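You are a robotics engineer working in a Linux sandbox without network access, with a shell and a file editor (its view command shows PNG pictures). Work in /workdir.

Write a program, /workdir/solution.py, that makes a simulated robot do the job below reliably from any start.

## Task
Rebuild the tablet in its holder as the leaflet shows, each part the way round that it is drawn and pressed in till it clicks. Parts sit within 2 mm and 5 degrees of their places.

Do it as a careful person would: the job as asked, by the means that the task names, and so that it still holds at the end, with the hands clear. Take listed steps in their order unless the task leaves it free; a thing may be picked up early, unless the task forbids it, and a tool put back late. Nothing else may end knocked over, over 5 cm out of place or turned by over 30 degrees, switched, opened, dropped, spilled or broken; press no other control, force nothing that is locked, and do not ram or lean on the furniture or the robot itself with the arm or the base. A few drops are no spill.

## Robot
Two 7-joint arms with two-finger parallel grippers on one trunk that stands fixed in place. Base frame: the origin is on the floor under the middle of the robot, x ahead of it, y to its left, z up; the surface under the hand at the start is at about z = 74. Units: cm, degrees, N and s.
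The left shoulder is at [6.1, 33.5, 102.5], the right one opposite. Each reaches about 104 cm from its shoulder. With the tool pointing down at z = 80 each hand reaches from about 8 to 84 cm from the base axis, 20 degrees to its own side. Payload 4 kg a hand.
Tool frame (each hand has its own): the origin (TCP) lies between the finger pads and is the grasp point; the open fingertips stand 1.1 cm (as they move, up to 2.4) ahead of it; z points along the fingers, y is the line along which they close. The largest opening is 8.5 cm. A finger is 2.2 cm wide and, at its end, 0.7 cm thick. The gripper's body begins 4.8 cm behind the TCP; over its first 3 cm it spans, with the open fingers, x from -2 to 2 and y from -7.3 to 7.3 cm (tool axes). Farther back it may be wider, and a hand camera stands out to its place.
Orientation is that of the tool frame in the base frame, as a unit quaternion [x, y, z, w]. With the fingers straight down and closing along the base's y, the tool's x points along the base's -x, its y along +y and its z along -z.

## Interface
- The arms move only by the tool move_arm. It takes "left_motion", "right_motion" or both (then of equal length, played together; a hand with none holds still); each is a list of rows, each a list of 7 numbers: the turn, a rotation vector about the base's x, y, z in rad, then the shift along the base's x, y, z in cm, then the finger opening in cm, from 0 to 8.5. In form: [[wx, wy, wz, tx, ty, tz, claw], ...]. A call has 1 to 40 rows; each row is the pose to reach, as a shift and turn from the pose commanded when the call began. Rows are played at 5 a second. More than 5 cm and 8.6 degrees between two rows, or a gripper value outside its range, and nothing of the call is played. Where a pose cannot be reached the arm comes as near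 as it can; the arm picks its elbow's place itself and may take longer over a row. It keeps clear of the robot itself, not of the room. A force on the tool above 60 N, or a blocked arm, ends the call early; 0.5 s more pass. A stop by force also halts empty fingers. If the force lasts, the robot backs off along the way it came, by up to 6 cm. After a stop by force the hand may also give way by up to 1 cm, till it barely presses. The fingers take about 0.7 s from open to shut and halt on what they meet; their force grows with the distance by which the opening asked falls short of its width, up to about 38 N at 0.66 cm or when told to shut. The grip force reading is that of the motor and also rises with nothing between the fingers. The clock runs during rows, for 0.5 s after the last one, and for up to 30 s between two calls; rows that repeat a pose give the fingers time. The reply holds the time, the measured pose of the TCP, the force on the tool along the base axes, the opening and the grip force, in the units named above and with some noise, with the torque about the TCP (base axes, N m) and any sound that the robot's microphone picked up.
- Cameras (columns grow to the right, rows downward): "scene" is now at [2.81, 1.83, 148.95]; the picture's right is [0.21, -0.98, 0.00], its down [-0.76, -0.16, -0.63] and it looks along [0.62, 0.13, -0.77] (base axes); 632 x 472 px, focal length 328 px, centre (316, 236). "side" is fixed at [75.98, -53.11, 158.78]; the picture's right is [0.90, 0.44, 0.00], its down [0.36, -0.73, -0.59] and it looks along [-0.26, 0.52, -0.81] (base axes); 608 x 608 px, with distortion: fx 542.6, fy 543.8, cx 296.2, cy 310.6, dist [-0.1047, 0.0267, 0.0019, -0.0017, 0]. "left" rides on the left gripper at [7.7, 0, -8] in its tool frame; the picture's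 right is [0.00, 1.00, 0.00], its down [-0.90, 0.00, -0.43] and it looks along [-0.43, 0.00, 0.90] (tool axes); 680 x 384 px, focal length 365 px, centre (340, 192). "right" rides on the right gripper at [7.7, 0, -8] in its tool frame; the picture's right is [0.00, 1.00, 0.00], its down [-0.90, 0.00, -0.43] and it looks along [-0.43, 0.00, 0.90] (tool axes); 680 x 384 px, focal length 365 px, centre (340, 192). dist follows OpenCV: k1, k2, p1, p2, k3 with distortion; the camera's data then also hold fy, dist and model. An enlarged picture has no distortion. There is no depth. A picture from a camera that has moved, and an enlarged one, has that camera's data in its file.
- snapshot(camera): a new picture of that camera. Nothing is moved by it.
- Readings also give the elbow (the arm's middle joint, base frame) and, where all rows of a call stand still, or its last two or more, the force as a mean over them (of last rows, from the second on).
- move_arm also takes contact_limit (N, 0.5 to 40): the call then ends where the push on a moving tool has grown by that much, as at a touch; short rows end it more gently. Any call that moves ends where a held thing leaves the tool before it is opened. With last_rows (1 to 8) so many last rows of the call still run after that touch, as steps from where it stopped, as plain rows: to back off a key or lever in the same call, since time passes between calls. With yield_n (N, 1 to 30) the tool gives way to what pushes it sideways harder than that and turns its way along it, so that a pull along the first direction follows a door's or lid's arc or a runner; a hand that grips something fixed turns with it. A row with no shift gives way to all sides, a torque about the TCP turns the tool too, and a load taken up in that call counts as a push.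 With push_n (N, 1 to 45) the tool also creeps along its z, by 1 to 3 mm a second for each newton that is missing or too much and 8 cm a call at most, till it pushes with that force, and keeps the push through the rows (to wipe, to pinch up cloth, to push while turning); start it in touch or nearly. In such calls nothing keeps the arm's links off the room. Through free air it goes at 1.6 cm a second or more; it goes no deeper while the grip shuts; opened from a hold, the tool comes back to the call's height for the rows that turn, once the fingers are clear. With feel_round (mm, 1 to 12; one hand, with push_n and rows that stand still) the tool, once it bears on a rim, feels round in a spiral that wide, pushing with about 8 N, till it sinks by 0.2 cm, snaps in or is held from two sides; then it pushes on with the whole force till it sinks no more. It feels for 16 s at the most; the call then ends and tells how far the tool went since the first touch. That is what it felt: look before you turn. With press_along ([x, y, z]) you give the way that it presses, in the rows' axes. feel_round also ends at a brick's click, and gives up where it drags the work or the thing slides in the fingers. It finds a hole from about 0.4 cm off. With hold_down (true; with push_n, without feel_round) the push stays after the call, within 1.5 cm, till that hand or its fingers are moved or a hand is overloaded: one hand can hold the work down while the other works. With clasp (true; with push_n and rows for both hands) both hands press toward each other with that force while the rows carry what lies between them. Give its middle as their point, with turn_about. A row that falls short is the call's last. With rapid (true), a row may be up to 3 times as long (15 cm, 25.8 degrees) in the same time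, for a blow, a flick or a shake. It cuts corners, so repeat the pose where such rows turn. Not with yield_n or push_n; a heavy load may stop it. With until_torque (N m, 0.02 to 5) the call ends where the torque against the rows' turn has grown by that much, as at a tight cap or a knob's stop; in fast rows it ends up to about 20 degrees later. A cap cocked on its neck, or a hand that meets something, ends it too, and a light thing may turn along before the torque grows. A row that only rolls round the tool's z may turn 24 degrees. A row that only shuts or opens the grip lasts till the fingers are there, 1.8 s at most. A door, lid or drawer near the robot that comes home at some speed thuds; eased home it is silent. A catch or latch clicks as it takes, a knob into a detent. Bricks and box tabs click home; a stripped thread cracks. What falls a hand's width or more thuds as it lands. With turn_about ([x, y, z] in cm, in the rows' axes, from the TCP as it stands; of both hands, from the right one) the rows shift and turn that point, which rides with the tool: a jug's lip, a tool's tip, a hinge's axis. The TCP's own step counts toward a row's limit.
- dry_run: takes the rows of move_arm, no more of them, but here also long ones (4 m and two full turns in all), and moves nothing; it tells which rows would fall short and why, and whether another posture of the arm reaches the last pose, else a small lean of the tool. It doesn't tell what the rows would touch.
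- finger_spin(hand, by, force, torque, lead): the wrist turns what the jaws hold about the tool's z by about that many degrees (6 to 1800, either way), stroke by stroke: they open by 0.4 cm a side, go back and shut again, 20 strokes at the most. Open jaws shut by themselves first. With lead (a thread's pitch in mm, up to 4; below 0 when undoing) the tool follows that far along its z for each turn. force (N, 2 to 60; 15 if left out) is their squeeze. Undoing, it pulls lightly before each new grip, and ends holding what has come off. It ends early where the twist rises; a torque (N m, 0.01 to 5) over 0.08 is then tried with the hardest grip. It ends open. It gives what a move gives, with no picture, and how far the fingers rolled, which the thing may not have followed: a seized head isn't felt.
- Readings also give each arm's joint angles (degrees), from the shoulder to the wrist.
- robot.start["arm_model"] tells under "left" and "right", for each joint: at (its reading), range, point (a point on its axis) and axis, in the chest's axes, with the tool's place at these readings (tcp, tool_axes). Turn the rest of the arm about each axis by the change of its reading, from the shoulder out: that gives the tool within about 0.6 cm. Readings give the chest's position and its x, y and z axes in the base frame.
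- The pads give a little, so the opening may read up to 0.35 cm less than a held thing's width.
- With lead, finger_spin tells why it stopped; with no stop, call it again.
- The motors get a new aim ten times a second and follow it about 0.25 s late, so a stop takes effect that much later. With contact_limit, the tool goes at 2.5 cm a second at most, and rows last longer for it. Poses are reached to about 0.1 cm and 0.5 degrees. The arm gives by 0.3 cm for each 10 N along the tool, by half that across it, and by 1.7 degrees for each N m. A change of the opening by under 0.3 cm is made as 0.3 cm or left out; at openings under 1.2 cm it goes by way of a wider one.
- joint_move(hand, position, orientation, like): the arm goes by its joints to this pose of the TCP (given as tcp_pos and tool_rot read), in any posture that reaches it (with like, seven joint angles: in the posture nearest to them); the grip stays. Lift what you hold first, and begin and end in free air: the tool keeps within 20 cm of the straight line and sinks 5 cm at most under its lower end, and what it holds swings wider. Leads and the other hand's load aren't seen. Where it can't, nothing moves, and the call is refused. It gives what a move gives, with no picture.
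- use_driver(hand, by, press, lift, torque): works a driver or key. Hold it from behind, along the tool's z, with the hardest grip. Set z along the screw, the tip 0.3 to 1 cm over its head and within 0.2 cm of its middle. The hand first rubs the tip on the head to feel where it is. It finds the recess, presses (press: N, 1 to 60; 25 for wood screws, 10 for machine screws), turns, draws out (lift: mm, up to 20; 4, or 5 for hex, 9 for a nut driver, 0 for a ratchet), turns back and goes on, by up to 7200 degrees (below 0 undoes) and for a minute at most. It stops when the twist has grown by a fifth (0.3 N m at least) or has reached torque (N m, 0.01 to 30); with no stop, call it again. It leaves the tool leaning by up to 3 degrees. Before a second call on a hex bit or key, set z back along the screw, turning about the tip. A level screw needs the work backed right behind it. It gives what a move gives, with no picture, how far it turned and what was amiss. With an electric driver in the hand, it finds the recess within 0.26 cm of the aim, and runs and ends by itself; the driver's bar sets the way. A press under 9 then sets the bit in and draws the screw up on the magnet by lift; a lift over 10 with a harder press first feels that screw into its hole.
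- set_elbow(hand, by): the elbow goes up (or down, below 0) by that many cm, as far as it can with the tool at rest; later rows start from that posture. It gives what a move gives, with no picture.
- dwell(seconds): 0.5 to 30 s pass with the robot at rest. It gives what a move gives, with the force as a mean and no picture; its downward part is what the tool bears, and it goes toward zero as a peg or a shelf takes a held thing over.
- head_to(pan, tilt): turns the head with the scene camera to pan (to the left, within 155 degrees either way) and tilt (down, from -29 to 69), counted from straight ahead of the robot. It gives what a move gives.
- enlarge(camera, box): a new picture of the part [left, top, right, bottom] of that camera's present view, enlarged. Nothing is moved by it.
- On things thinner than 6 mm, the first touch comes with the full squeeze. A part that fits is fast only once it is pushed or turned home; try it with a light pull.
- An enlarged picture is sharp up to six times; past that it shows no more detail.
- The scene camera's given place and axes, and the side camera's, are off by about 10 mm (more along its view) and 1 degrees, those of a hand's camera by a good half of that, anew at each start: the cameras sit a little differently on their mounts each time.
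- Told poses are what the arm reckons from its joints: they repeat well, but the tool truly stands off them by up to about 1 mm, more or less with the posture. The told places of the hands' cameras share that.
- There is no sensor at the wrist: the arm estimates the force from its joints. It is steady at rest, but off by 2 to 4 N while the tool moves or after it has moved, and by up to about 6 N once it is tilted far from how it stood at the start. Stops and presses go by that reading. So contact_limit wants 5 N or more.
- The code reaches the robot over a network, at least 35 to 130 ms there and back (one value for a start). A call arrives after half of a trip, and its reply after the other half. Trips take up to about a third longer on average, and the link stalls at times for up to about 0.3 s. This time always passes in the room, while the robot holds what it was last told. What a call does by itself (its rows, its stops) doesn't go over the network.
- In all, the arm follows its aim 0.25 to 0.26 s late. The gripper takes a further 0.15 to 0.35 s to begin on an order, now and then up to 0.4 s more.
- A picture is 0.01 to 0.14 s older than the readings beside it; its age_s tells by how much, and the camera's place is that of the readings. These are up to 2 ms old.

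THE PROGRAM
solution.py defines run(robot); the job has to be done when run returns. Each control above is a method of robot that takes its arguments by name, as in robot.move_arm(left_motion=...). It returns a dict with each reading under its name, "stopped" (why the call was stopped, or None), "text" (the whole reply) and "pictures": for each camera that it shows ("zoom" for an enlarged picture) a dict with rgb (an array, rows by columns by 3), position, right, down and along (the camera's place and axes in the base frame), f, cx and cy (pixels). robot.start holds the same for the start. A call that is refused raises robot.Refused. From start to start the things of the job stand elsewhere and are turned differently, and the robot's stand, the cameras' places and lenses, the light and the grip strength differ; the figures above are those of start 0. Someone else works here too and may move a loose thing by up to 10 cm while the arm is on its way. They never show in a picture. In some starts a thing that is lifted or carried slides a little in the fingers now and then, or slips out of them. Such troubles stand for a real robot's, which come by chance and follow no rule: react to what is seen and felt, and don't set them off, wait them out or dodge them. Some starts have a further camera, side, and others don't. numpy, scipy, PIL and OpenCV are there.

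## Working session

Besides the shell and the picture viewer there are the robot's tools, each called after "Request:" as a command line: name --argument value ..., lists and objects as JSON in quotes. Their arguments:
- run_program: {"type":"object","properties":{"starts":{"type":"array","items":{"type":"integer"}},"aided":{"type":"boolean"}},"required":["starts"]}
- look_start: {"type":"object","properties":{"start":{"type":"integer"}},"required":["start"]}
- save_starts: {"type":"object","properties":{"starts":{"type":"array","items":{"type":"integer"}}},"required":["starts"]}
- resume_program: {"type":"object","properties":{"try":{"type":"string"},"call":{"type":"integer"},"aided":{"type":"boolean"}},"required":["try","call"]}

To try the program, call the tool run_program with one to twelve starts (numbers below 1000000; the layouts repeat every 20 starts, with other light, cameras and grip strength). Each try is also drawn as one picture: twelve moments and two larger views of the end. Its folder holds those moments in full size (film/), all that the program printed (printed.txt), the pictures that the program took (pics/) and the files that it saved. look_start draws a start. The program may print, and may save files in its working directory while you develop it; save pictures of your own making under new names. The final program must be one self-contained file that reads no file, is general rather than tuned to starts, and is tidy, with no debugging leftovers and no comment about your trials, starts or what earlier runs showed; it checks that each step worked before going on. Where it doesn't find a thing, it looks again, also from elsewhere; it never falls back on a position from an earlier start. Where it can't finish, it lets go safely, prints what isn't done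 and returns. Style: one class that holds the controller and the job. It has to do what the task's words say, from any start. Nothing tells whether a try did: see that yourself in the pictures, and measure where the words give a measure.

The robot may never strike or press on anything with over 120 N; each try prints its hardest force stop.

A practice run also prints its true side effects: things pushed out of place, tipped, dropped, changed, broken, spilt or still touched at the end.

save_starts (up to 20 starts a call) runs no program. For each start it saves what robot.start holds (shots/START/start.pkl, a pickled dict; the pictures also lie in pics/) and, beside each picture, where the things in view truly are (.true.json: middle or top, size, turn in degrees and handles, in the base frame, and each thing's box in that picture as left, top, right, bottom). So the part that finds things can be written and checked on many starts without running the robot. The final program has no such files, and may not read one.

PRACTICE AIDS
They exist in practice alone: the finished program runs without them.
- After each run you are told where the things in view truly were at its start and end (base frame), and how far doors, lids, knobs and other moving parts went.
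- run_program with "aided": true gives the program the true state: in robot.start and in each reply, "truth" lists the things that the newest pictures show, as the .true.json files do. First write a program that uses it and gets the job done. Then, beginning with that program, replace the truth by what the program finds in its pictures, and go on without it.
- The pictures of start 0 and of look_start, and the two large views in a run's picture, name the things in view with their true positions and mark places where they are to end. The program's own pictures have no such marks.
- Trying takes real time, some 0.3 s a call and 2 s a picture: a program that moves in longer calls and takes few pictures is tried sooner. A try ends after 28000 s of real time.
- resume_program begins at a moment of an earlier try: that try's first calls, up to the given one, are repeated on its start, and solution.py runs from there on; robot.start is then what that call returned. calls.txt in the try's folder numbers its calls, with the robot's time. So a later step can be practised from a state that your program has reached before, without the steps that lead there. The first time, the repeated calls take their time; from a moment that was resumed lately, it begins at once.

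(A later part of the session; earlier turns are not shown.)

```bash
cd /workdir && cat src/b_zparts.py && sed -n 1,400p src/c_job.py
```

```text
# ---------------------------------------------------------------- the tablet and its parts

def part(name, shapes, span=360, across="uv", low=-0.05, clear=0.3, presses=((0, 0),), spread=0.0,
         foot=0.0, likeness=0.72):
    """A kind of part, and how it is handled.

    span: the turn after which it looks the same; across: the axes along which the jaws may close;
    low: the fingertips' height over its foot when they hold it; clear: their height over its base when
    they let go; presses: where to press it in; spread: the opening for drawing it along by its top;
    likeness: the least match of its edges that counts as finding it.
    """
    return Record(name=name, shapes=shapes, edges=edges_of(shapes), span=span, across=across, low=low,
                  clear=clear, presses=presses, spread=spread, foot=foot, likeness=likeness,
                  half=shapes[0].half, height=max(shape.top for shape in shapes))


def lies_of(thing):
    """The ways in which a part can lie, each as a kind of its own: face up, face down, and on an edge."""
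    body, (width, depth), height = thing.shapes[0], 2 * thing.half, thing.height
    back = box(0, 0, width, depth, height, body.colour, body.corner, height - body.top)
    edges = [box(0, 0, length, body.top, tall, body.colour, 0, 0) for length, tall in {(width, depth), (depth, width)}
             if body.top > 0.15 * tall and length < 8]
    return [thing, part(thing.name, [back], min(thing.span, 180), "vu" if depth < width else "uv"),
            *[part(thing.name, [edge], 180, "u") for edge in edges]]


BOARD = part("main board", [
    box(0, 0, 11.2, 2.6, 0.12, GREEN, 0.1), box(4.3, 0, 0.8, 1.6, 0.35, CREAM),
    box(-2.6, 0, 3.03, 1.63, 0.4, GOLD), box(-2.6, 0, 2.7, 1.3, 0.41, DARK),
    box(1.4, 0, 1.83, 1.63, 0.4, GOLD), box(1.4, 0, 1.5, 1.3, 0.41, DARK)],
    across="v", low=-0.3, clear=0.42, presses=((-0.4, 0), (-2.6, 0), (1.4, 0)), spread=3.3)
WIDE_SHIELD = part("wide shield", shield_shapes(3.4), 180, clear=0.36)
SMALL_SHIELD = part("small shield", shield_shapes(2.2), 180, "v", clear=0.36)
LARGE_CAMERA = part("large camera", camera_shapes(1.4, 0.48, 0.6, SILVER), 90, "u", 0.02)
SMALL_CAMERA = part("small camera", camera_shapes(1.0, 0.4, 0.5, GOLD), 90, "u")
MOTOR = part("vibration motor", [disc(0, 0, 0.6, 0.4, SILVER, 0), disc(0, 0, 0.42, 0.4, RED)], 1)
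READER = part("card reader", [
    box(0, 0, 2.23, 1.43, 0.28, CREAM, 0.1, 0), box(0, 0, 2.02, 1.22, 0.38, SILVER),
    *[box(u, v, 0.5, 0.14, 0.4, DARK) for u in (-0.5, 0.5) for v in (-0.26, 0.26)]], 180, "v", -0.17)
ANTENNA = part("antenna", [
    box(0, 0, 2.4, 0.9, 0.4, ORANGE, 0.1, 0), *[box(0.3 * k, 0, 0.13, 0.66, 0.4, GOLD) for k in range(-3, 4)]],
    180, "v")
CHARGER = part("charging board", [
    box(0, 0, 2.4, 2.0, 0.12, BLUE, 0.1), box(-0.6, 0, 0.7, 1.9, 0.46, DARK),
    box(0.73, 0, 0.84, 0.84, 0.42, SILVER, 0.1)], across="v", low=-0.25)
SOCKET = part("headphone socket", [
    box(0, 0, 1.6, 1.2, 0.55, BLUE, 0.1, 0), box(0.52, 0, 0.48, 1.08, 0.55, SILVER),
    *[box(u, 0, 0.16, 0.28, 0.55, GOLD) for u in (-0.6, -0.3, 0)]], low=0.08, clear=0.44)
SPEAKER = part("loudspeaker", [
    box(0, 0, 2.2, 3.0, 0.6, DARK, 0.25, 0), box(0, 0, 1.8, 2.6, 0.6, GREY, 0.25)], 180, "u", 0.12, 0.44)
BATTERY = part("battery", [
    box(0, 0, 5.42, 7.42, 0.46, DARK, 0.1, 0.04), box(0, 3.22, 5.26, 0.82, 0.5, GOLD),
    box(0, -2.52, 3.0, 1.22, 0.5, SILVER)],
    across="u", low=0.0, clear=0.54, presses=((0, 0), (0, 2), (0, -2)), spread=3.3)
PLATE = part("white plate", [
    box(0, 0, 9.0, 2.6, 0.4, CREAM, 0.3, 0), *[box(0.4 * k, 0, 0.12, 1.8, 0.4, GREY) for k in range(-3, 4)]],
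    180, "v", clear=0.25, presses=((0, 0), (-3, 0), (3, 0)), spread=6.0)
WINDOW = part("camera window", [
    box(0, 0, 2.0, 2.0, 0.4, SILVER, 0.4, 0), disc(0, 0, 0.7, 0.4, BLACK)], 90, clear=0.25)
COVER = part("back cover", [  # its origin lies on its upper face
    box(0, 0, 20.36, 12.56, -0.05, TEAL, 0.9), disc(-8, 4.4, 0.6, 0, DARK), box(0, -2.2, 8.8, 2.4, 0, (55, 105, 92))],
    presses=((0, 0.6), (-5, 1), (5, 1)), spread=8.5, foot=-0.65, likeness=0.55)
THICKNESS, NEAR_EDGE, FAR_EDGE = 0.65, np.array([0, -6.1, -0.65]), np.array([0, 6.28, -0.5])

POCKETS = [(BOARD, -0.8, 4.2), (LARGE_CAMERA, -8, 4.4), (SMALL_CAMERA, 6, 4.5), (MOTOR, -8, -0.5),
           (READER, -8, 1.9), (ANTENNA, 8, -0.9), (CHARGER, 8.2, 1.6), (SOCKET, 8.4, 4.5),
           (SPEAKER, -8, -3.8), (SPEAKER, 8, -3.8), (BATTERY, -3.1, -1.5), (BATTERY, 3.1, -1.5)]
FLOOR = box(0, 0, 19.8, 12.0, 0, (150, 152, 152), 0.6)
TRACES = [box(u, -0.7, 0.25, 6.0, 0, ORANGE) for u in (-6.4, 6.4)]
MARKS = [box(u, v, 0.53, 0.28, 0, GOLD) for _, u, v in POCKETS]
SCREWS = [disc(u, v, 0.15, 0.02, (230, 230, 230))
          for u, v in ((-6.6, 1), (-9.3, 0.4), (-6.6, -5.2), (0, -5.6), (6.6, -5.2), (6.4, 3), (9.4, 3.3))]
TABLET = part("tablet", [
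    box(0, 0, 21.2, 13.4, 0, ORANGE), box(0, 0, 20.4, 12.6, 0.37, DARK, 0.9), FLOOR, *TRACES,
    *[box(u, v, *(2 * p.half + rim), 0, colour) for p, u, v in POCKETS for rim, colour in ((0.3, DARK), (0, GREY))],
    *MARKS])
TABLET.edges = edges_of([FLOOR, *TRACES, *MARKS, *SCREWS])[len(edges_of([FLOOR])):]
TABLET.edges = TABLET.edges[(abs(abs(TABLET.edges[:, 0]) - 6.4) > 0.1) | (abs(TABLET.edges[:, 4]) < 0.99)]

# The leaflet's steps: a part, what it goes into, and its place there.
STEPS = [(thing, TABLET, shift(u, v)) for thing, u, v in POCKETS]
STEPS[1:1] = [(WIDE_SHIELD, BOARD, shift(-2.6, 0, 0.12)), (SMALL_SHIELD, BOARD, shift(1.4, 0, 0.12))]
STEPS += [(COVER, TABLET, shift(z=0.87)), (PLATE, COVER, shift(0, -2.2)), (WINDOW, COVER, shift(-8, 4.4))]

STAND, PEDESTAL, MAT, TABLE = 1.3, -0.45, -1.65, -1.95  # where loose parts lie, from the tablet's floor
DETENT = 0.1                                # a part lies this high in its place until it is pressed in


# ---------------------------------------------------------------- the robot

DOWN = turn(y=180)
SIDEWAYS = turn(x=-90) @ turn(z=180)  # the fingers point along v and close upright
SHOULDER, WRIST = np.array([6.1, 33.5, 102.5]), 31.0
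EASY_REACH, FULL_REACH = 72.0, 73.35   # from the shoulder to the wrist
HOME_JOINTS = [-30, 20, -25, 105, 12, 58, 70]
CORNER = 1.08                          # from a fingertip's middle to its corners
HOVER, CARRY = 4.5, 1.6                # heights for looking and for carrying
CAMERA_OVER, CAMERA_UNDER = 62, -52    # the steepest leans that keep a hand off the table
ATTEMPTS = 14


def tip(width):
    """How far the fingertips stand ahead of the TCP at an opening."""
    return 2.4 - 5.715 + np.sqrt(5.715 ** 2 - ((width - 1.4) / 2) ** 2)


def tips_at(lean, width, offset):
    """A leaning tool pose with the fingertips' lowest corner at the origin's height, `offset` beside it."""
    side = 1 if lean >= 0 else -1
    return shift(side * offset) @ turn(y=lean) @ DOWN @ shift(side * CORNER, 0, -tip(width))


def lowest(tool, width):
    """The height of the fingertips' lowest point."""
    corners = [(x * CORNER, y * (width / 2 + 0.3), tip(width)) for x in (-1, 1) for y in (-1, 1)]
    return carry_points(tool, corners)[:, 2].min()


def grip_on(thing, axis, flip, lean, low, roll=0):
    """The tool's pose, in a part's frame, for gripping it across an axis, and the part's width there."""
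    width, slope = 2 * thing.half["uv".index(axis)], np.tan(np.radians(max(abs(lean), 1)))
    pose = turn(z=flip + 90 * (axis == "u")) @ shift(z=low - width / 2 * np.sin(np.radians(abs(roll)))) @ turn(x=roll)
    return pose @ tips_at(lean, width, min(CORNER, 0.15 * (1 / slope - slope))), width


class Setback(Exception):
    """A step went wrong; it may be tried again."""


class Rebuild:
    """The controller of both arms, and the job."""

    def __init__(self, robot):
        self.robot, self.reply = robot, robot.dwell(seconds=0.5)
        self.hands = [self.new_hand("left", 1), self.new_hand("right", -1)]
        self.poses = {}        # the tablet, and the parts that are in it
        self.loose = {step[0].name: [] for step in STEPS}  # where the other parts were seen lying
        self.holder = None     # the tablet's pose at the start
        self.done = []         # the steps that are finished
        self.clicks = 0        # parts heard to click in, less those heard to pop out
        self.work = self.new_work()

    @staticmethod
    def new_work():
        """What is known about the step in hand."""
        return Record(last_seen=None,  # where its part was lost sight of
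                      before=None,     # the table as it looked before that part was touched
                      fetches=0,       # how often the part has had to be fetched anew
                      stuck=False,     # whether drawing it into its place has failed
                      popped=False)    # whether any part has popped out

    def new_hand(self, name, side):
        hand = Record(name=name, side=side, shoulder=SHOULDER * [1, side, 1], claw=8.5, eye=np.eye(4),
                      floor=76.0, parked=False, held=None)
        hand.aim, hand.plain = self.tool(hand), self.robot.snapshot(camera=name)["pictures"][name]
        hand.mount = inverse(hand.aim) @ self.told_camera(hand.plain)
        return hand

    # ------------------------------------------------------------ moving

    def tool(self, hand):
        pose = shift(*self.reply[hand.name + "_tcp_pos"])
        pose[:3, :3] = Rotation.from_quat(self.reply[hand.name + "_tool_rot"]).as_matrix()
        return pose

    def width(self, hand):
        return self.reply[hand.name + "_grip_width"]

    def force(self, hand):
        return np.array(self.reply[hand.name + "_force"])

    def holds(self, hand):
        return self.reply[hand.name + "_grip_force"] > 4 and self.width(hand) > hand.claw + 0.1

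    @staticmethod
    def posture(hand, pose):
        """A tool pose as position, swing from straight down and spin, and the spin as the wrist has it."""
        axis = np.cross([0, 0, -1], pose[:3, 2])
        swing = axis * np.degrees(np.arccos(np.clip(-pose[2, 2], -1, 1))) / max(norm(axis), 1e-9)
        arm = pose[:3, 3] - WRIST * pose[:3, 2] - hand.shoulder
        bearing = np.degrees(np.arctan2(arm[1], arm[0]))
        wrist = (hand.side * (yaw_of(turn(*-swing) @ pose @ DOWN) - bearing) + 25) % 360 - 25
        return np.r_[pose[:3, 3], swing, bearing + hand.side * wrist], wrist

    @staticmethod
    def stretch(hand, pose):
        return norm(pose[:3, 3] - WRIST * pose[:3, 2] - hand.shoulder)

    def reaches(self, hand, pose, reach=EASY_REACH):
        return self.stretch(hand, pose) <= reach and 5 <= self.posture(hand, pose)[1] <= 305

    def listen(self, reply):
        for line in reply["text"].splitlines():
            if line.startswith("heard"):
                self.clicks += line.count("snap") - line.count("pop")
                self.work.popped |= "pop" in line
        return reply

    def play(self, hand, rows, **options):
        """Plays (pose, opening) rows. The pose last commanded is kept in hand.aim."""
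        hand.parked = False
        for first in range(0, len(rows), 40):
            motion = [[*Rotation.from_matrix((pose @ inverse(hand.aim))[:3, :3]).as_rotvec().tolist(),
                       *(pose[:3, 3] - hand.aim[:3, 3]).tolist(), float(claw)] for pose, claw in rows[first:first + 40]]
            self.reply = self.listen(self.robot.move_arm(**{hand.name + "_motion": motion}, **options))
            hand.aim, hand.claw = rows[first:first + 40][-1]
            miss = to_vector(inverse(hand.aim) @ self.tool(hand))
            astray = (norm(miss[:3]) > 1 or norm(miss[3:]) > 3) and norm(self.force(hand)) < 4
            if self.reply["stopped"] or astray or "short" in self.reply["text"]:
                hand.aim = self.tool(hand)
                raise Setback(f"the {hand.name} arm stopped: {self.reply['stopped'] or 'out of reach'}")

    def path(self, hand, start, *targets, pace=4.0, claw=None):
        """Rows that lead straight from a pose through the targets."""
        rows, here = [], self.posture(hand, start)[0]
        for target in targets:
            way = self.posture(hand, target)[0] - here
            count = int(max(norm(way[:3]) / pace, np.hypot(norm(way[3:6]), way[6]) / 7.5)) + 1
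            for k in range(1, count + 1):
                at = here + way * k / count
                rows.append((from_vector(at[:6]) @ turn(z=at[6]) @ DOWN, hand.claw if claw is None else claw))
            here = here + way
        return rows

    def move(self, hand, *targets, pace=4.0, claw=None, rest=1, **options):
        rows = self.path(hand, hand.aim, *targets, pace=pace, claw=claw)
        self.play(hand, rows + rows[-1:] * rest, **options)

    def feel(self, hand, target, limit=7):
        """Moves gently to a pose or till the hand meets something. Gives whether it got there."""
        with suppress(Setback):
            self.move(hand, target, pace=0.35, contact_limit=limit)
            return True
        return False

    def travel(self, hand, target, claw=None):
        """Takes an empty hand to a pose: up first, across, then down."""
        for other in self.hands:
            if other is not hand and other.held is None:
                self.park(other)
        if np.allclose(hand.aim, target, atol=0.003) and claw in (None, hand.claw):
            return
        safe = hand.floor + HOVER + 2
        up, down = ([shift(z=safe - pose[2, 3]) @ pose] if pose[2, 3] < safe - 1 else [] for pose in (hand.aim, target))
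        rows = self.path(hand, hand.aim, *up) + self.path(hand, *(up or [hand.aim]), *down, target, claw=claw)
        self.play(hand, rows + rows[-1:])

    def lift(self, hand):
        """Raises an empty hand from what it touches, gently at first; a stop on the way does not end that."""
        start = shift(z=max(0, self.tool(hand)[2, 3] - hand.aim[2, 3])) @ hand.aim
        for _ in range(3):
            with suppress(Setback):
                rows = self.path(hand, hand.aim, shift(z=0.8) @ start, pace=0.4)
                rows += self.path(hand, shift(z=0.8) @ start, shift(z=HOVER) @ start)
                return self.play(hand, rows + rows[-1:])

    def park(self, hand):
        """Takes a hand up and aside, into a posture with room for its wrist either way."""
        if hand.parked:
            return
        home = shift(40, 44 * hand.side, 102) @ turn(z=90 * hand.side) @ DOWN
        if hand.aim[2, 3] < 96:
            aside = shift(48, 28 * hand.side, 100) @ shift(*-hand.aim[:3, 3]) @ hand.aim
            with suppress(Setback):
                self.move(hand, shift(z=3) @ hand.aim, home if hand.aim[2, 2] < -0.8 else aside)
        self.reply = self.listen(self.robot.joint_move(
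            hand=hand.name, position=home[:3, 3].tolist(), like=HOME_JOINTS,
            orientation=Rotation.from_matrix(home[:3, :3]).as_quat().tolist()))
        hand.aim, hand.parked = home, True

    def leaned(self, hand, pose, pivot, least=0):
        """The pose, tipped about a point towards the shoulder just so far that the arm reaches it."""
        away = np.r_[pivot[:2] - hand.shoulder[:2], 0]
        axis = np.cross(away, [0, 0, 1]) / norm(away)
        for angle in range(least, 62, 2):
            tipped = shift(*pivot) @ turn(*axis * angle) @ shift(*-pivot) @ pose
            if self.reaches(hand, tipped):
                return tipped
        raise Setback("a place is out of reach")

    def nearer_hand(self, place):
        return min(self.hands, key=lambda hand: norm(place - hand.shoulder))

    # ------------------------------------------------------------ looking

    @staticmethod
    def told_camera(picture):
        pose = shift(*picture["position"])
        axes = np.array([picture["right"], picture["down"], picture["along"]]).T
        pose[:3, :3] = Rotation.from_matrix(axes).as_matrix()
        return pose

    def look(self, hand, thing=None, pose=None, margin=0.6):
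        """A picture from a hand's camera, enlarged on a thing if one is given, with the fingers masked."""
        if thing is None:
            picture = self.listen(self.robot.snapshot(camera=hand.name))["pictures"][hand.name]
        else:
            plain = hand.plain
            size = np.array(plain["rgb"].shape[1::-1], float)
            whole = Record(pose=self.tool(hand) @ hand.mount @ hand.eye, f=plain["f"], centre=size / 2)
            pixels = np.clip(project(whole, carry_points(pose, corners_of(thing, margin))), 0, size)
            half = size / 2 * np.clip(max(np.ptp(pixels, axis=0) / size), 1 / 6, 1)
            middle = np.clip((pixels.min(0) + pixels.max(0)) / 2, half, size - half)
            frame = np.r_[middle - half, middle + half].tolist()
            picture = self.listen(self.robot.enlarge(camera=hand.name, box=frame))["pictures"]["zoom"]
        tool = self.told_camera(picture) @ inverse(hand.mount)
        tool[:3, 3] = self.reply[hand.name + "_tcp_pos"]
        view = Record(rgb=np.asarray(picture["rgb"], np.float32), tool=tool, pose=tool @ hand.mount @ hand.eye,
                      f=picture["f"], centre=np.array([picture["cx"], picture["cy"]]))
        view.clear = np.pad(np.ones(np.subtract(view.rgb.shape[:2], 8), np.float32), 4)
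        gap = max(self.width(hand), 0) / 2
        for side in (-1, 1):
            hide(view, tool, [(x * wide, side * y, tip(2 * gap) + 0.1 - back) for x in (-1, 1)
                              for back, wide, thick in ((0, 1.2, 0.9), (3.7, 1.3, 1.7), (7.0, 1.5, 3.0))
                              for y in (gap - 0.05, gap + thick)])
        return view

    def above(self, hand, place, distance, spin=180, lean=0):
        """A tool pose with the camera over a place."""
        camera = hand.mount @ hand.eye
        pose = (shift(*place) @ turn(z=hand.side * spin) @ DOWN
                @ shift(*-camera[:3, 3] + distance * np.array([0.25, 0, -0.97])))
        return self.leaned(hand, pose, place, lean)

    def view_from_above(self, hand, place, distance, spin=180, lean=0):
        """Brings a hand's camera over a place, and takes a picture."""
        self.travel(hand, self.above(hand, place, distance, spin, lean), claw=8.5)
        return self.look(hand)

    # ------------------------------------------------------------ the tablet and the cameras

    def find_tablet(self):
        for place in np.array([(60, 6, 76), (60, 24, 76), (60, -16, 76), (46, 4, 76)], float):
            view = self.view_from_above(self.nearer_hand(place), place, 36)
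            score, pose = search([view], TABLET.shapes, place, 22)[0]
            if score > 0.4:
                self.poses[TABLET.name] = pose
                return
        raise Setback("the tablet is not to be seen")

    def calibrate(self, hand):
        """Finds how a hand's camera really sits, from views of the empty tablet and a touch of its floor."""
        sightings, tablet = [], self.poses[TABLET.name]
        for spin, lean in ((180, 0), (250, 0), (180, 24), (100, 0), (30, 0)):
            view = self.view_from_above(hand, tablet[:3, 3], 22, spin, lean)
            guess = search([view], TABLET.shapes, tablet[:3, 3], 4)[0][1]
            fits = [fit([view], TABLET.edges, at_height(view, guess, guess[2, 3] + rise), 0.5, [1, 1, 1, 1, 1, 2])
                    for rise in np.arange(-2, 2.1, 0.5)]
            pose, match = max(fits, key=lambda entry: entry[1])
            if match > 0.5:
                sightings.append((view.tool @ hand.mount, inverse(view.pose) @ pose))
                tablet = self.solve_eye(hand, sightings, tablet)
        if len(sightings) < 3:
            raise Setback("the tablet's marks are not to be seen")
        touch = self.pressing_pose(hand, tablet @ shift(-3.1 * hand.side, -2.5), 0.5)
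        self.travel(hand, shift(z=1) @ touch, claw=0.5)
        self.move(hand, shift(z=-0.6) @ touch, pace=0.25)
        felt = tablet[2, 3] + self.tool(hand)[2, 3] - touch[2, 3]
        if felt - tablet[2, 3] < -0.45:
            felt = None
        self.move(hand, shift(z=HOVER) @ touch)
        self.poses[TABLET.name] = self.holder = self.solve_eye(hand, sightings, tablet, felt)
        hand.floor = self.holder[2, 3]

    @staticmethod
    def solve_eye(hand, sightings, tablet, floor=None):
        def misfit(values):
            eye, pose = from_vector(values[:6]), shift(*values[6:9]) @ turn(z=values[9])
            errors = [to_vector(inverse(pose) @ told @ eye @ seen) / [0.04, 0.04, 0.05, 0.2, 0.2, 0.07]
                      for told, seen in sightings]
            return np.r_[np.ravel(errors), values[:6], 0 if floor is None else (values[8] - floor) / 0.01]

        values = least_squares(misfit, np.r_[to_vector(hand.eye), tablet[:3, 3], yaw_of(tablet)], loss="soft_l1").x
        hand.eye = from_vector(values[:6])
        return shift(*values[6:9]) @ turn(z=values[9])

    def refresh(self, hand, base, thing=None, pose=None):
        """Notes where a base is, as this hand sees it in its present posture, past a part at a pose."""
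        edges, known = base.edges, self.poses[base.name]
        for other, into, seat in self.done:
            if into is base:
                edges = edges[outside(other.shapes[0], edges[:, :2] - seat[:2, 3]) > 0.1]
        view = self.look(hand, base, known)
        if thing is not None:
            hide(view, pose, corners_of(thing, 0.15))
        known = levelled(known, hand.floor + (STEPS[-3][2][2, 3] if base is COVER else 0))
        seen, match = max((fit([view], edges, known, reach, [0.3, 0.3, 0.04, 0, 0, 0.3]) for reach in (0.25, 0.8)),
                          key=lambda entry: entry[1])
        if match > 0.5:
            self.poses[base.name] = seen
        return self.poses[base.name]

    # ------------------------------------------------------------ finding parts

    def missing(self, thing):
        needed = sum(step[0] is thing for step in STEPS[len(self.done):])
        return needed - len(self.loose[thing.name])

    def as_drawn(self, thing, pose):
        """Of the poses in which a part looks the same, the first from the way it is drawn."""
        turned, slack = yaw_of(pose) - yaw_of(self.poses[TABLET.name]), min(thing.span, 90) / 2
        return pose @ turn(z=(turned + slack) % thing.span - slack - turned)

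    def occupied(self, place):
        """Whether a loose part is known to lie at a place."""
        return any(outside(thing.shapes[0], carry_points(inverse(pose), place)[:2]) < 0.3
                   for thing, _, _ in STEPS for pose in self.loose[thing.name])

    def survey(self, place, things):
        """Looks round a place for things, and notes where they lie."""
        hand = self.nearer_hand(np.r_[place[:2], 76])
        place = np.r_[place[:2], hand.floor + (STAND if things == [COVER] else PEDESTAL)]
        wide = self.view_from_above(hand, place, 36 if things[0].half.max() > 3 else 32)
        for thing in things:
            fitted = [self.poses[base.name] @ seat for other, base, seat in self.done if other is thing]
            for score, guess in search([wide], thing.shapes, place, 18, thing.span)[:4]:
                if score < 0.15 or not self.missing(thing):
                    break
                if self.occupied(guess[:3, 3]) or any(norm(guess[:2, 3] - pose[:2, 3]) < 1 for pose in fitted):
                    continue
                view = self.look(hand, thing, guess, 1.0)
                fits = [fit([view], thing.edges, at_height(view, guess, height), 0.8, [1, 1, 0.1, 0, 0, 8])
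                        for height in (place[2], hand.floor + MAT - thing.foot, hand.floor + 0.3 - thing.foot)]
                pose, match = max(fits, key=lambda entry: entry[1] + 0.08 * (entry is fits[0]))
                if match > thing.likeness:
                    self.loose[thing.name].append(self.as_drawn(thing, pose))

    def survey_table(self):
        tablet = self.poses[TABLET.name]
        things = list({step[0].name: step[0] for step in STEPS if step[0] is not COVER}.values())
        for place, large in (((27, -1, 0), False), ((-27, 2, 0), True)):
            self.survey(carry_points(tablet, place), [t for t in things if (t.half.max() > 3) == large])

    def find(self, thing):
        """Where a part of this kind lies face up; looks for it if that is not known."""
        if self.work.last_seen is not None:
            self.survey(self.work.last_seen, [thing])
        side = -1 if thing.half.max() > 3 else 1
        places = [(28, 20), (34, 10), (28, 30)] if thing is COVER else []
        places += [(side * u, v) for u, v in ((27, -1), (34, 7), (34, -10), (18, -12), (18, 4), (0, -4), (0, -18),
                                              (46, -4), (-22, -4))]
        for u, v in places:
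            if self.loose[thing.name]:
                break
            self.survey(carry_points(self.poses[TABLET.name], (u, v, 0)), [thing])
        if not self.loose[thing.name]:
            raise Setback("it is not to be seen")
        self.work.last_seen = self.loose[thing.name][-1][:3, 3]
        return self.loose[thing.name].pop()

    def overview(self, start, end):
        """Takes a picture of the way from one place to another, to tell later what has changed there."""
        hand = self.nearer_hand(start)
        middle = np.r_[(start + end)[:2] / 2 - (3, 0), hand.floor]
        self.work.before = Record(hand=hand, middle=middle, start=start, view=self.view_from_above(hand, middle, 42))

    def trace(self, thing):
        """Finds a part that has gone astray by what has changed on the table. Gives how it lies, and its pose."""
        work, before = self.work, self.work.before
        view = self.view_from_above(before.hand, before.middle, 42)
        spots = [self.grounded(view, place) for area, place in changes(before.view, view, before.middle[2] - 0.5)
                 if area > 0.25 * np.prod(thing.half) ** 0.7]
        vacated = [norm((place - before.start)[:2]) < 1 for place in spots]
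        order = np.argsort([norm(place - work.last_seen) + 20 * old for place, old in zip(spots, vacated)])
        for index in order[:4]:
            found = self.recognise(thing, spots[index])
            if found is not None and not self.occupied(found[1][:3, 3]):
                work.last_seen = found[1][:3, 3]
                return found
        for index in order[:1]:
            if norm(spots[index] - work.last_seen) < 12 and not vacated[index] and not self.occupied(spots[index]):
                self.drag(spots[index])
                raise Setback("it lies so that it cannot be made out")
        return thing, self.find(thing)

    def in_tablet(self, place):
        return outside(TABLET.shapes[0], carry_points(inverse(self.poses[TABLET.name]), place)[:2]) < 0

    def grounded(self, view, place):
        """A place in a picture, slid along its line of sight to where a part would lie."""
        height = (0.2 if self.in_tablet(place) else TABLE + 0.15) + self.holder[2, 3]
        return at_height(view, shift(*place), height)[:3, 3]

    def recognise(self, thing, place):
        """Looks at a place for a part that may lie any way up. Gives how it lies and its pose, or None."""
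        hand, radius = self.nearer_hand(place), 0.9 + 0.4 * norm(thing.half)
```

```bash
cd /workdir && sed -n 400,851p src/c_job.py
```

```text
        hand, radius = self.nearer_hand(place), 0.9 + 0.4 * norm(thing.half)
        self.travel(hand, self.above(hand, place, 26, lean=12), claw=8.5)
        view, found = self.look(hand, thing, shift(*place), radius + 0.5 * norm(thing.half)), []
        for lie in lies_of(thing)[:1 if thing is COVER else None]:
            score, guess = search([view], lie.shapes, place, radius, lie.span)[0]
            fits = [fit([view], lie.edges, at_height(view, guess, place[2] + rise), 0.4, [1, 1, 0.3, 6, 6, 4])
                    for rise in (0, 0.8, 1.6)]
            pose, match = max(fits, key=lambda entry: entry[1])
            found.append((score + match + 0.25 * (lie is thing), lie, self.as_drawn(lie, levelled(pose))))
        quality, lie, pose = max(found, key=lambda entry: entry[0])
        return (lie, pose) if quality > 1.15 else None

    def sight(self, hand, thing, pose, margin=1.0):
        """Looks at a part that should lie near a pose. Gives the picture, the part's pose and the match."""
        view = self.look(hand, thing, pose, margin)
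        spread = [1, 1, 0.15, 0.7, 0.4, 3] if thing is COVER else [1, 1, 0, 0, 0, 5]
        fits = [fit([view], thing.edges, pose, 0.8 * margin, spread)]
        if fits[0][1] < thing.likeness:
            view = self.look(hand, thing, pose, margin + 1.5)
            guess = self.as_drawn(thing, search([view], thing.shapes, pose[:3, 3], margin + 1, thing.span)[0][1])
            fits.append(fit([view], thing.edges, guess, 0.4, spread))
        pose, match = max(fits, key=lambda entry: entry[1])
        if match < 0.75 * thing.likeness:
            raise Setback("it does not lie where it should")
        return view, pose

    def measure(self, hand, thing, pose, over, level=True):
        """A lying part's exact pose, from two pictures; the hand ends `over` it."""
        ways = [np.r_[(over[:3, :3] @ way)[:2], 0] for way in ((-6, 0, 0), (1, -6, 0), (1, 6, 0))]
        stands = [shift(*way) @ over for way in ways if norm(way) > 4]
        views, rays = [], []
        for stand in (min(stands, key=lambda stand: abs(self.stretch(hand, stand) - 50)), over):
            self.travel(hand, stand)
            view, pose = self.sight(hand, thing, pose)
            views.append(view)
            rays.append((pose[:3, 3] - view.pose[:3, 3], view.pose[:3, 3]))
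        (first, start), (second, end) = rays
        far = np.linalg.lstsq(np.c_[second, -first], start - end, rcond=None)[0][0]
        pose[:3, 3] = end + far * second
        fits = [fit(views, thing.edges, pose, 0.15, [0.3, 0.3, 0.3, 0, 0, 2])]
        if not level:
            fits += [fit(views, thing.edges, pose @ turn(*tilt), 0.6, [0.5, 0.5, 0.5, 10, 10, 4])
                     for tilt in ((0, 0), (14, 0), (-14, 0), (0, 14), (0, -14))]
        pose, match = max(fits, key=lambda entry: entry[1] + 0.04 * (entry is fits[0]))
        if match < 0.6 or tilt_of(pose) > 40 or not TABLE - 0.3 < pose[2, 3] + thing.foot - hand.floor < 2:
            raise Setback("it does not lie flat where it was seen")
        for height in hand.floor + np.array([PEDESTAL, MAT, TABLE]):
            if abs(pose[2, 3] - height) < 0.15 and tilt_of(pose) < 3:
                pose = at_height(views[-1], pose, (pose[2, 3] + height) / 2)
        return pose

    def free_spot(self, hand):
        """A bare spot of the table before the tablet that both hands reach."""
        spots = [self.poses[TABLET.name] @ shift(u, v, TABLE) for u in (-4, 0, 4) for v in (-12, -16)]
        view, costs = self.view_from_above(hand, spots[2][:3, 3], 28), []
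        for spot in spots:
            colours = sample(softened(view, spot[:3, 3], 0.2), project(view, carry_points(spot, floor_grid((3, 3), 3))))
            far = max(self.stretch(each, shift(z=HOVER + 2.5) @ spot @ DOWN) for each in self.hands)
            costs.append(abs(colours - np.median(colours, axis=(0, 1))).max() + 10 * max(0, far - 70))
        return spots[np.argmin(costs)]

    # ------------------------------------------------------------ handling parts

    def plan(self, thing, pose, goal, steepest, axes):
        """The hand and grip that take a part from its pose to the goal with the least lean, or None."""
        plans = []
        low = thing.low if abs(pose[2, 3] - self.holder[2, 3] - PEDESTAL) < 0.4 else min(-0.06, thing.low + 0.2)
        for hand, axis, flip, lean, roll in itertools.product(
                self.hands, axes, (0, 180), range(-steepest, steepest + 1, 2), (0, -3, 3, -6, 6)):
            grip, width = grip_on(thing, axis, flip, lean, low - 0.003 * abs(lean), roll)
            ends = [shift(z=HOVER) @ end @ grip for end in (pose, goal)]
            stretch = max(self.stretch(hand, end) for end in ends)
            if stretch <= FULL_REACH and all(self.reaches(hand, end, FULL_REACH) for end in ends):
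                wrists = [self.posture(hand, end)[1] for end in ends]
                cost = (max(lean, -2 * lean) + 8 * abs(roll) + 2 * hand.parked + 8 * max(0, stretch - EASY_REACH)
                        + 0.02 * abs(wrists[0] - wrists[1]) + 0.01 * abs(wrists[0] - 180)
                        + 0.03 * max(0, 30 - min(wrists), max(wrists) - 270))
                plans.append(Record(cost=cost, hand=hand, grip=grip, width=width))
        return min(plans, key=lambda plan: plan.cost, default=None)

    def pick(self, thing, pose, plan):
        """Grips a lying part and lifts it."""
        if plan is None:
            raise Setback("it is out of reach")
        hand, over = plan.hand, shift(z=HOVER) @ pose @ plan.grip
        self.travel(hand, over, claw=min(8.5, plan.width + 0.8))
        pose = self.measure(hand, thing, pose, over, tilt_of(pose) < 1)
        grasp, rise = pose @ plan.grip, shift(z=max(1.2, hand.floor + CARRY - pose[2, 3]))
        self.move(hand, rise @ grasp, rest=0)
        self.feel(hand, grasp, 9)
        if self.tool(hand)[2, 3] - grasp[2, 3] > thing.height - 0.12:
            raise Setback("there is no room for the fingers")
        self.move(hand, hand.aim, claw=plan.width - 0.3, rest=3)
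        view = self.look(hand, thing, pose)
        pose, match = fit([view], thing.edges, pose, 0.3, [0.2, 0.2, 0, 0, 0, 3])
        if match < 0.5 or not self.holds(hand) or abs(self.width(hand) - plan.width) > 0.25:
            raise Setback("the grip missed it")
        hand.held = inverse(view.tool) @ pose
        self.move(hand, rise @ grasp, pace=0.7, rest=0)

    def look_at_held(self, hand, thing):
        """Checks that a part is still held, and notes how."""
        if not self.holds(hand):
            raise Setback("it slipped out of the fingers")
        view = self.look(hand, thing, self.tool(hand) @ hand.held)
        pose, match = max((fit([view], thing.edges, view.tool @ hand.held, reach, [0.2, 0.2, 0, 0, 0, 2])
                           for reach in (0.4, 1.0)), key=lambda entry: entry[1])
        if match > 0.5:
            hand.held = inverse(view.tool) @ pose

    def set_down(self, hand, thing, goal, base=None):
        """Carries a held part over the goal, lowers it and lets go. With a base the goal is a place in that."""
        place = goal if base is None else self.poses[base.name] @ goal
        height = max(hand.floor, place[2, 3]) + CARRY
        self.move(hand, *[levelled(end, height) @ inverse(hand.held) for end in (hand.aim @ hand.held, place)],
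                  pace=3.0, rest=2)
        self.look_at_held(hand, thing)
        ground = place[2, 3] + 0.03
        if base is not None:
            place = self.refresh(hand, base, thing, self.tool(hand) @ hand.held) @ goal
            ground = self.poses[base.name][2, 3] + thing.clear
        target = place @ inverse(hand.held)
        target = shift(z=max(0, ground - lowest(target, self.width(hand)))) @ target
        self.move(hand, shift(z=0.5) @ target, pace=0.5, contact_limit=10)
        self.move(hand, target, pace=0.15)
        self.release(hand)
        return place

    def release(self, hand, opening=0.3):
        """Opens the fingers a little and lifts them."""
        if hand.held is not None:
            self.work.last_seen, hand.held = (hand.aim @ hand.held)[:3, 3], None
        with suppress(Setback):
            self.move(hand, hand.aim, claw=min(8.5, self.width(hand) + opening), rest=3)
        self.lift(hand)

    def bring(self, thing, pose, base, seat, axes):
        """Lays a part in its place, by way of the table if no one grip suits both ends. Gives the hand."""
        goal = shift(z=DETENT) @ seat
        place = self.poses[base.name] @ goal
        plan = self.plan(thing, pose, place, 16, axes) if axes in thing.across else None
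        if plan is None or plan.cost > 20 and thing is not BOARD:
            spot = self.free_spot(self.nearer_hand(pose[:3, 3]))
            legs = [self.plan(thing, pose, spot, 30, axes), self.plan(thing, spot, place, 30, thing.across)]
            if None not in legs and (plan is None or legs[0].cost + legs[1].cost + 10 < plan.cost):
                self.pick(thing, pose, legs[0])
                pose, plan = self.set_down(legs[0].hand, thing, spot), legs[1]
        self.pick(thing, pose, plan)
        self.set_down(plan.hand, thing, goal, base)
        return plan.hand

    # ------------------------------------------------------------ parts that have gone astray

    def drag(self, place):
        """Draws what lies at a place a little towards open ground."""
        tablet = self.poses[TABLET.name]
        u, v, _ = carry_points(inverse(tablet), place)
        ways = [(3.1 * np.sign(u) - u, -1.5 - v)] if self.in_tablet(place) else [(0, -1), (-u, -14 - v), (u, -0.1)]
        way = tablet[:2, :2] @ ways[self.work.fetches // 3 % len(ways)]
        self.work.fetches += 1
        self.draw(self.nearer_hand(place), levelled(tablet @ shift(u, v), place[2]), shift(*2.5 * way / norm(way)), 0)

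    def tip_out(self, hand, thing, spot, lean):
        """Leans a hand far over, and lets the part that it holds topple on to a spot."""
        pose = shift(*spot[:3, 3]) @ turn(z=180 * (lean > 0) - 25 * hand.side) @ tips_at(lean, self.width(hand), 0)
        foot = carry_points(pose @ hand.held, corners_of(thing, 0))[:, 2].min()
        pose = shift(z=0.1 + max(0, spot[2, 3] - foot)) @ pose
        height = max(hand.floor + 5, pose[2, 3] + 3)
        self.move(hand, *[shift(z=height - end[2, 3]) @ end for end in (hand.aim, pose)], pace=3.0)
        self.feel(hand, pose)
        self.release(hand, 1.2)

    def turn_over(self, thing, lie, pose, axis):
        """Topples a part that stands on an edge or lies face down, on a free spot."""
        spot = self.free_spot(self.nearer_hand(pose[:3, 3]))
        if lie.height > thing.height:
            plan = self.plan(lie, pose, spot, 16, axis)
            self.pick(lie, pose, plan)
            return self.tip_out(plan.hand, lie, spot, CAMERA_OVER)
        hand, across = max(self.hands, key=lambda each: norm(spot[:3, 3] - each.shoulder)), lie.across[0]
        spot = shift(*spot[:3, 3]) @ turn(z=-90 * (across == "u") - 25 * hand.side)
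        plan = self.plan(lie, pose, spot, 30, axis)
        self.pick(lie, pose, plan)
        pose = self.set_down(plan.hand, lie, spot)
        grip, width = grip_on(lie, across, 180, CAMERA_OVER, -0.08)
        to_end = max(0, lie.half["vu".index(across)] - 0.9) * grip[:2, 2] / norm(grip[:2, 2])
        self.pick(lie, pose, Record(hand=hand, grip=shift(*-to_end) @ grip, width=width))
        return self.tip_out(hand, lie, spot, CAMERA_UNDER)

    def fetch(self, thing, lie, pose, base, seat):
        """Lays a part that has gone astray in its place; tries another way each time. Gives the hand."""
        axes = [axis for axis in dict.fromkeys(lie.across + "uv") if lie.half["uv".index(axis)] < 4]
        axis = [axes[0], axes[-1], None][self.work.fetches % 3]
        if axis is None:
            self.drag(carry_points(pose, (0, 0, lie.height)))
            raise Setback("it had to be drawn clear")
        self.work.fetches, self.work.stuck = self.work.fetches + 1, False
        hand = self.nearer_hand(pose[:3, 3])
        pose = self.measure(hand, lie, pose, self.above(hand, pose[:3, 3], 17, lean=6), level=False)
        if lie is thing:
            return self.bring(thing, pose, base, seat, axis)
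        self.turn_over(thing, lie, pose, axis)
        self.work.fetches = 0
        raise Setback("it had to be turned over")

    # ------------------------------------------------------------ pressing

    def pressing_pose(self, hand, spot, claw=0.0):
        """The pose in which a hand's fingertips touch a spot; spread ones stand side by side along u."""
        wrist = self.posture(hand, hand.aim)[1]
        poses = [(max(lean, -2 * lean) + 0.02 * abs(self.posture(hand, pose)[1] - wrist), pose)
                 for lean in range(-12, 41, 2) for spin in ((90, 270) if claw > 1 else (0, 90, 180, 270))
                 for pose in [spot @ turn(z=spin) @ tips_at(lean, claw, CORNER if lean == 0 else 0)]
                 if self.reaches(hand, shift(z=HOVER) @ pose)]
        if not poses:
            raise Setback("a place is out of reach")
        return min(poses, key=lambda entry: entry[0])[1]

    @staticmethod
    def dive(hand, depth):
        """The shift that presses straight down: the arm's give would else push outward."""
        inward = hand.shoulder[:2] - hand.aim[:2, 3]
        return shift(*0.2 * depth * inward / norm(inward), -depth)

    def draw(self, hand, spot, way, claw):
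        """Sets the fingertips on what lies at a spot and draws that along."""
        touch = self.pressing_pose(hand, spot, claw)
        self.travel(hand, shift(z=HOVER) @ touch, claw=claw)
        self.move(hand, shift(z=max(0.8, hand.floor + CARRY - spot[2, 3])) @ touch, pace=2)
        if not self.feel(hand, self.dive(hand, 0.35) @ touch, 8):
            self.move(hand, self.dive(hand, 0.25) @ hand.aim)
        with suppress(Setback):
            self.move(hand, way @ hand.aim, pace=0.12 + 0.05 * norm(to_vector(inverse(touch) @ way @ touch)[:3]),
                      rest=2, contact_limit=14)
        self.lift(hand)

    def hover(self, hand, thing, pose):
        """Takes a hand over a part, and so far back that its fingers do not hide the part."""
        claw = thing.spread * (thing is COVER)
        over = shift(z=HOVER + 2 * (thing is COVER)) @ self.pressing_pose(hand, levelled(pose) @ shift(z=thing.height), claw)
        corners = carry_points(inverse(over) @ pose, corners_of(thing, 0.3))
        hidden = np.max(1.2 - 0.61 * (corners[:, 2] - 2.5) - corners[:, 0]) * (claw == 0)
        self.travel(hand, self.leaned(hand, over @ shift(-np.clip(hidden, 0, 3)), pose[:3, 3]), claw=claw)

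    def misfit(self, hand, thing, base, seat, pose):
        """Looks at a part near a pose. Gives its pose, its place, and how far it is off at its middle and in turn."""
        place = (self.poses[base.name] if thing is COVER else self.refresh(hand, base, thing, pose)) @ seat
        pose = self.sight(hand, thing, pose, 2.0 if thing is COVER else 0.7)[1]
        error = to_vector(inverse(place) @ pose)
        return pose, place, norm(error[:2]), abs(error[5]) * (thing.span > 1)

    def square(self, hand, thing, base, seat, pose):
        """Draws a part that lies at or beside its place into that place. Gives the place."""
        top = shift(*thing.presses[0], thing.height)
        for attempt in range(5):
            self.hover(hand, thing, pose)
            pose, place, off, turned = self.misfit(hand, thing, base, seat, pose)
            slack = 0.12 + 0.03 * attempt
            if off < slack and turned < min(2.5 + 0.3 * attempt, np.degrees(slack / norm(thing.half))):
                return place
            goal = levelled(place, pose[2, 3]) if thing.span > 1 else shift(*(place - pose)[:2, 3]) @ pose
            self.draw(hand, levelled(pose) @ top, goal @ inverse(levelled(pose)), thing.spread)
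            pose = place
        self.work.stuck = True
        raise Setback("it does not go into its place")

    def press(self, hand, spot):
        """Presses on a spot with shut fingertips, harder and harder and giving way to the sides, till a click."""
        touch = self.pressing_pose(hand, spot)
        self.travel(hand, shift(z=HOVER) @ touch, claw=0)
        self.move(hand, shift(z=0.4) @ touch, pace=2, rest=2)
        rest, clicks, aim, load = self.force(hand), self.clicks, touch, np.zeros(3)
        with suppress(Setback):
            while self.clicks == clicks and load[2] < 46 and aim[2, 3] > touch[2, 3] - 3.5:
                give = load[:2] - np.clip(load[:2], -2, 2)
                aim = shift(*give / 40) @ self.dive(hand, 0.4) @ aim
                stir = [shift(x, y) @ aim for x, y in 0.2 * np.array([(1, 0), (0, 1), (-1, 0), (0, -1)]) if load[2] > 24]
                self.move(hand, aim, *stir, aim, pace=0.3, rest=0)
                load = self.force(hand) - rest
            self.move(hand, touch, pace=0.5, rest=0)
        self.lift(hand)

    def press_home(self, hand, thing, base, place):
        """Presses a part in; if one has popped out meanwhile, also those near it."""
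        spots = [place @ shift(u + aside, v + aside, thing.height)
                 for (u, v), aside in zip(thing.presses * 3, (0, 0.15, -0.15))]
        others = [self.poses[into.name] @ seat @ shift(*other.presses[0], other.height)
                  for other, into, seat in self.done if (base is COVER) == (COVER in (other, into))]
        others.sort(key=lambda spot: norm(spot[:3, 3] - place[:3, 3]))
        for spot in spots + others[:4] * (self.work.popped and thing is not COVER):
            if self.clicks <= len(self.done):
                self.press(hand, spot)
        if self.clicks <= len(self.done):
            raise Setback("it does not click in")

    # ------------------------------------------------------------ the back cover

    @staticmethod
    def hinged(cover, tilt):
        """A pose of the cover with its near edge raised about its far edge."""
        return cover @ shift(*FAR_EDGE) @ turn(x=-tilt) @ shift(*-FAR_EDGE)

    @staticmethod
    def under_edge(grip, pitch, width, back=0.0):
        """A grip on the cover's near edge, opened about its lower pad, drawn back and pitched about that edge."""
        return (shift(*NEAR_EDGE) @ turn(x=-pitch) @ shift(*-NEAR_EDGE) @ grip
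                @ shift(0, (width - THICKNESS) / 2, tip(THICKNESS) - tip(width) - back))

    def pinch_cover(self, hand, cover):
        """Slides a finger under the cover's near edge, shuts the grip and raises that edge."""
        grip = shift(*NEAR_EDGE) @ SIDEWAYS @ shift(0, THICKNESS / 2, 1.9 - tip(THICKNESS))
        ready = shift(z=-0.15) @ cover @ self.under_edge(grip, 34, 3.0)
        before = cover @ shift(y=-3.2) @ inverse(cover) @ ready
        self.travel(hand, before, claw=3.0)
        self.move(hand, ready, pace=0.8)
        self.play(hand, [(cover @ self.under_edge(grip, 34, width), width) for width in (2.8, 2.5, 2.2, 2.0, 2.0)])
        rows = []
        for share in np.linspace(0, 1, 13)[1:]:
            pitch = 34 * (1 - share)
            width = (THICKNESS + 1.9 * np.sin(np.radians(pitch))) / np.cos(np.radians(pitch))
            rows.append((self.hinged(cover, 16 * share) @ self.under_edge(grip, pitch, width), width - 0.4 if width > 1.6 else 0))
        self.play(hand, rows + rows[-1:] * 2)
        if abs(self.width(hand) - THICKNESS) > 0.25:
            raise Setback("the grip missed it")
        hand.held = inverse(grip)

    def carry_cover(self, hand, cover, seat):
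        """Draws the cover back from the leaflet's side and takes it over the tablet."""
        height = cover[2, 3] + 1.5
        back = levelled(shift(y=cover[1, 3] - seat[1, 3]) @ seat @ shift(y=-1), height)
        stations = [levelled(cover, height), shift(*back[:2, 3] - cover[:2, 3] + [3, 0]) @ levelled(cover, height), back]
        stations += [shift(y=share * (seat[1, 3] - back[1, 3])) @ back for share in (0.25, 0.5, 0.75, 1)]
        tools = [next(tool for tilt in range(16, 80, 4) for tool in [self.hinged(station, tilt) @ inverse(hand.held)]
                      if self.stretch(hand, tool) > 34 or tilt > 70) for station in stations]
        self.move(hand, *tools, pace=2.0, rest=0)
        self.move(hand, shift(z=0.8) @ self.hinged(seat, 13) @ inverse(hand.held), pace=1.0, rest=2)

    def lay_cover(self, hand, seat):
        """Sets the held cover's far edge on the tablet and lets its near edge slide off the finger."""
        other, expected = self.hands[0], self.tool(hand) @ hand.held
        self.view_from_above(other, expected[:3, 3], 30)
        view = self.look(other, COVER, expected, 2.0)
        pose, match = max((fit([view], COVER.edges, expected @ shift(y=slid), 1.0, [1, 1, 0.3, 3, 3, 3])
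                           for slid in (0, 1.2)), key=lambda entry: entry[1])
        if match > 0.4:
            hand.held = inverse(self.tool(hand)) @ pose
        grip = inverse(hand.held)
        depth = carry_points(grip, (0, 0, tip(THICKNESS)))[1] - NEAR_EDGE[1]
        self.move(hand, shift(z=0.05) @ self.hinged(seat, 13) @ grip, pace=0.2)
        hand.held, self.work.last_seen = None, seat[:3, 3]
        rows = [(self.hinged(seat, 13) @ self.under_edge(grip, 0, width), width) for width in (1.3, 1.9, 2.5, 3, 3)]
        for share in np.linspace(0, 1, 9)[1:]:
            rows.append((self.hinged(seat, 13 - 3.5 * share) @ self.under_edge(grip, 32 * share, 3), 3))
        for share in np.linspace(0, 1, 13)[1:]:
            rows.append((self.hinged(seat, 9.5 - 6 * share) @ self.under_edge(grip, 32 + 8 * share, 3, share * depth), 3))
        self.play(hand, rows)
        self.move(hand, seat @ shift(y=-1.5, z=0.2) @ inverse(seat) @ hand.aim, pace=0.3, rest=0)
        self.move(hand, shift(-2, 0, 8) @ hand.aim)

    def bring_cover(self, cover, seat):
        """Lays the cover on the tablet. Gives the hand that is nearer to it."""
        hand = self.hands[1]
        over = self.leaned(hand, cover @ shift(0, -3, 14) @ turn(z=270) @ DOWN, cover[:3, 3])
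        cover = self.measure(hand, COVER, cover, over)
        self.pinch_cover(hand, cover)
        self.carry_cover(hand, cover, seat)
        self.lay_cover(hand, seat)
        return self.nearer_hand(seat[:3, 3])

    # ------------------------------------------------------------ the job

    def lay_in(self, thing, base, seat):
        """Gets a part to its place from wherever it is. Gives the hand at work and roughly the part's pose."""
        place, fresh = self.poses[base.name] @ seat, self.work.before is None
        if fresh:
            lie, pose = thing, self.find(thing)
            self.overview(pose[:3, 3], place[:3, 3])
        else:
            lie, pose = self.trace(thing)
        error = to_vector(inverse(place) @ pose)
        near = norm(error[:2]) < 0.6 * thing.half.min() and abs(error[5]) * (thing.span > 1) < 20
        if lie is thing and near and (thing is COVER or not self.work.stuck):
            return self.nearer_hand(place[:3, 3]), pose
        if thing is COVER:
            hand = self.bring_cover(pose, place)
        else:
            hand = self.bring(thing, pose, base, seat, thing.across) if fresh else self.fetch(thing, lie, pose, base, seat)
        return hand, self.poses[base.name] @ seat

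    def fit_part(self, thing, base, seat):
        """One attempt at a step, from whatever state the last one left."""
        place = self.poses[base.name] @ seat
        hand = self.nearer_hand(place[:3, 3])
        if self.clicks <= len(self.done):
            hand, pose = self.lay_in(thing, base, seat)
            place = self.square(hand, thing, base, shift(z=DETENT) @ seat, levelled(pose, place[2, 3] + DETENT))
            self.press_home(hand, thing, base, place)
        self.hover(hand, thing, place)
        pose, _, off, turned = self.misfit(hand, thing, base, seat, self.poses[base.name] @ seat)
        if off > 0.2 or turned > 5:
            self.clicks -= off > 0.5
            raise Setback("it does not sit right in its place")
        self.poses[thing.name] = pose

    def recover(self):
        """Puts down what is held and lifts the hands."""
        for hand in self.hands:
            if hand.held is not None and self.holds(hand):
                with suppress(Setback):
                    drop = hand.floor + TABLE - lowest(hand.aim, self.width(hand))
                    self.move(hand, shift(z=drop) @ hand.aim, pace=0.3, contact_limit=6)
            if not hand.parked:
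                self.release(hand)

    def prepare(self):
        for hand in self.hands:
            self.park(hand)
        self.find_tablet()
        for hand in self.hands:
            self.calibrate(hand)
        self.survey_table()

    def persist(self, name, task, *arguments):
        """Tries a task a few times. Gives whether it worked."""
        self.work = self.new_work()
        for _ in range(ATTEMPTS):
            try:
                task(*arguments)
                return True
            except (Setback, self.robot.Refused) as trouble:
                print(f"{name}: {trouble}")
                self.recover()
        return False

    def do_step(self, step):
        return self.persist(step[0].name, self.fit_part, *step)

    def run(self):
        if self.persist(TABLET.name, self.prepare):
            for step in STEPS:
                if not self.do_step(step):
                    break
                self.done.append(step)
        for hand in self.hands:
            with suppress(self.robot.Refused):
                self.park(hand)
        left = [step[0].name for step in STEPS[len(self.done):]]
        print("Not fitted: " + ", ".join(left) if left else "The tablet is rebuilt.")


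def run(robot):
    Rebuild(robot).run()
```

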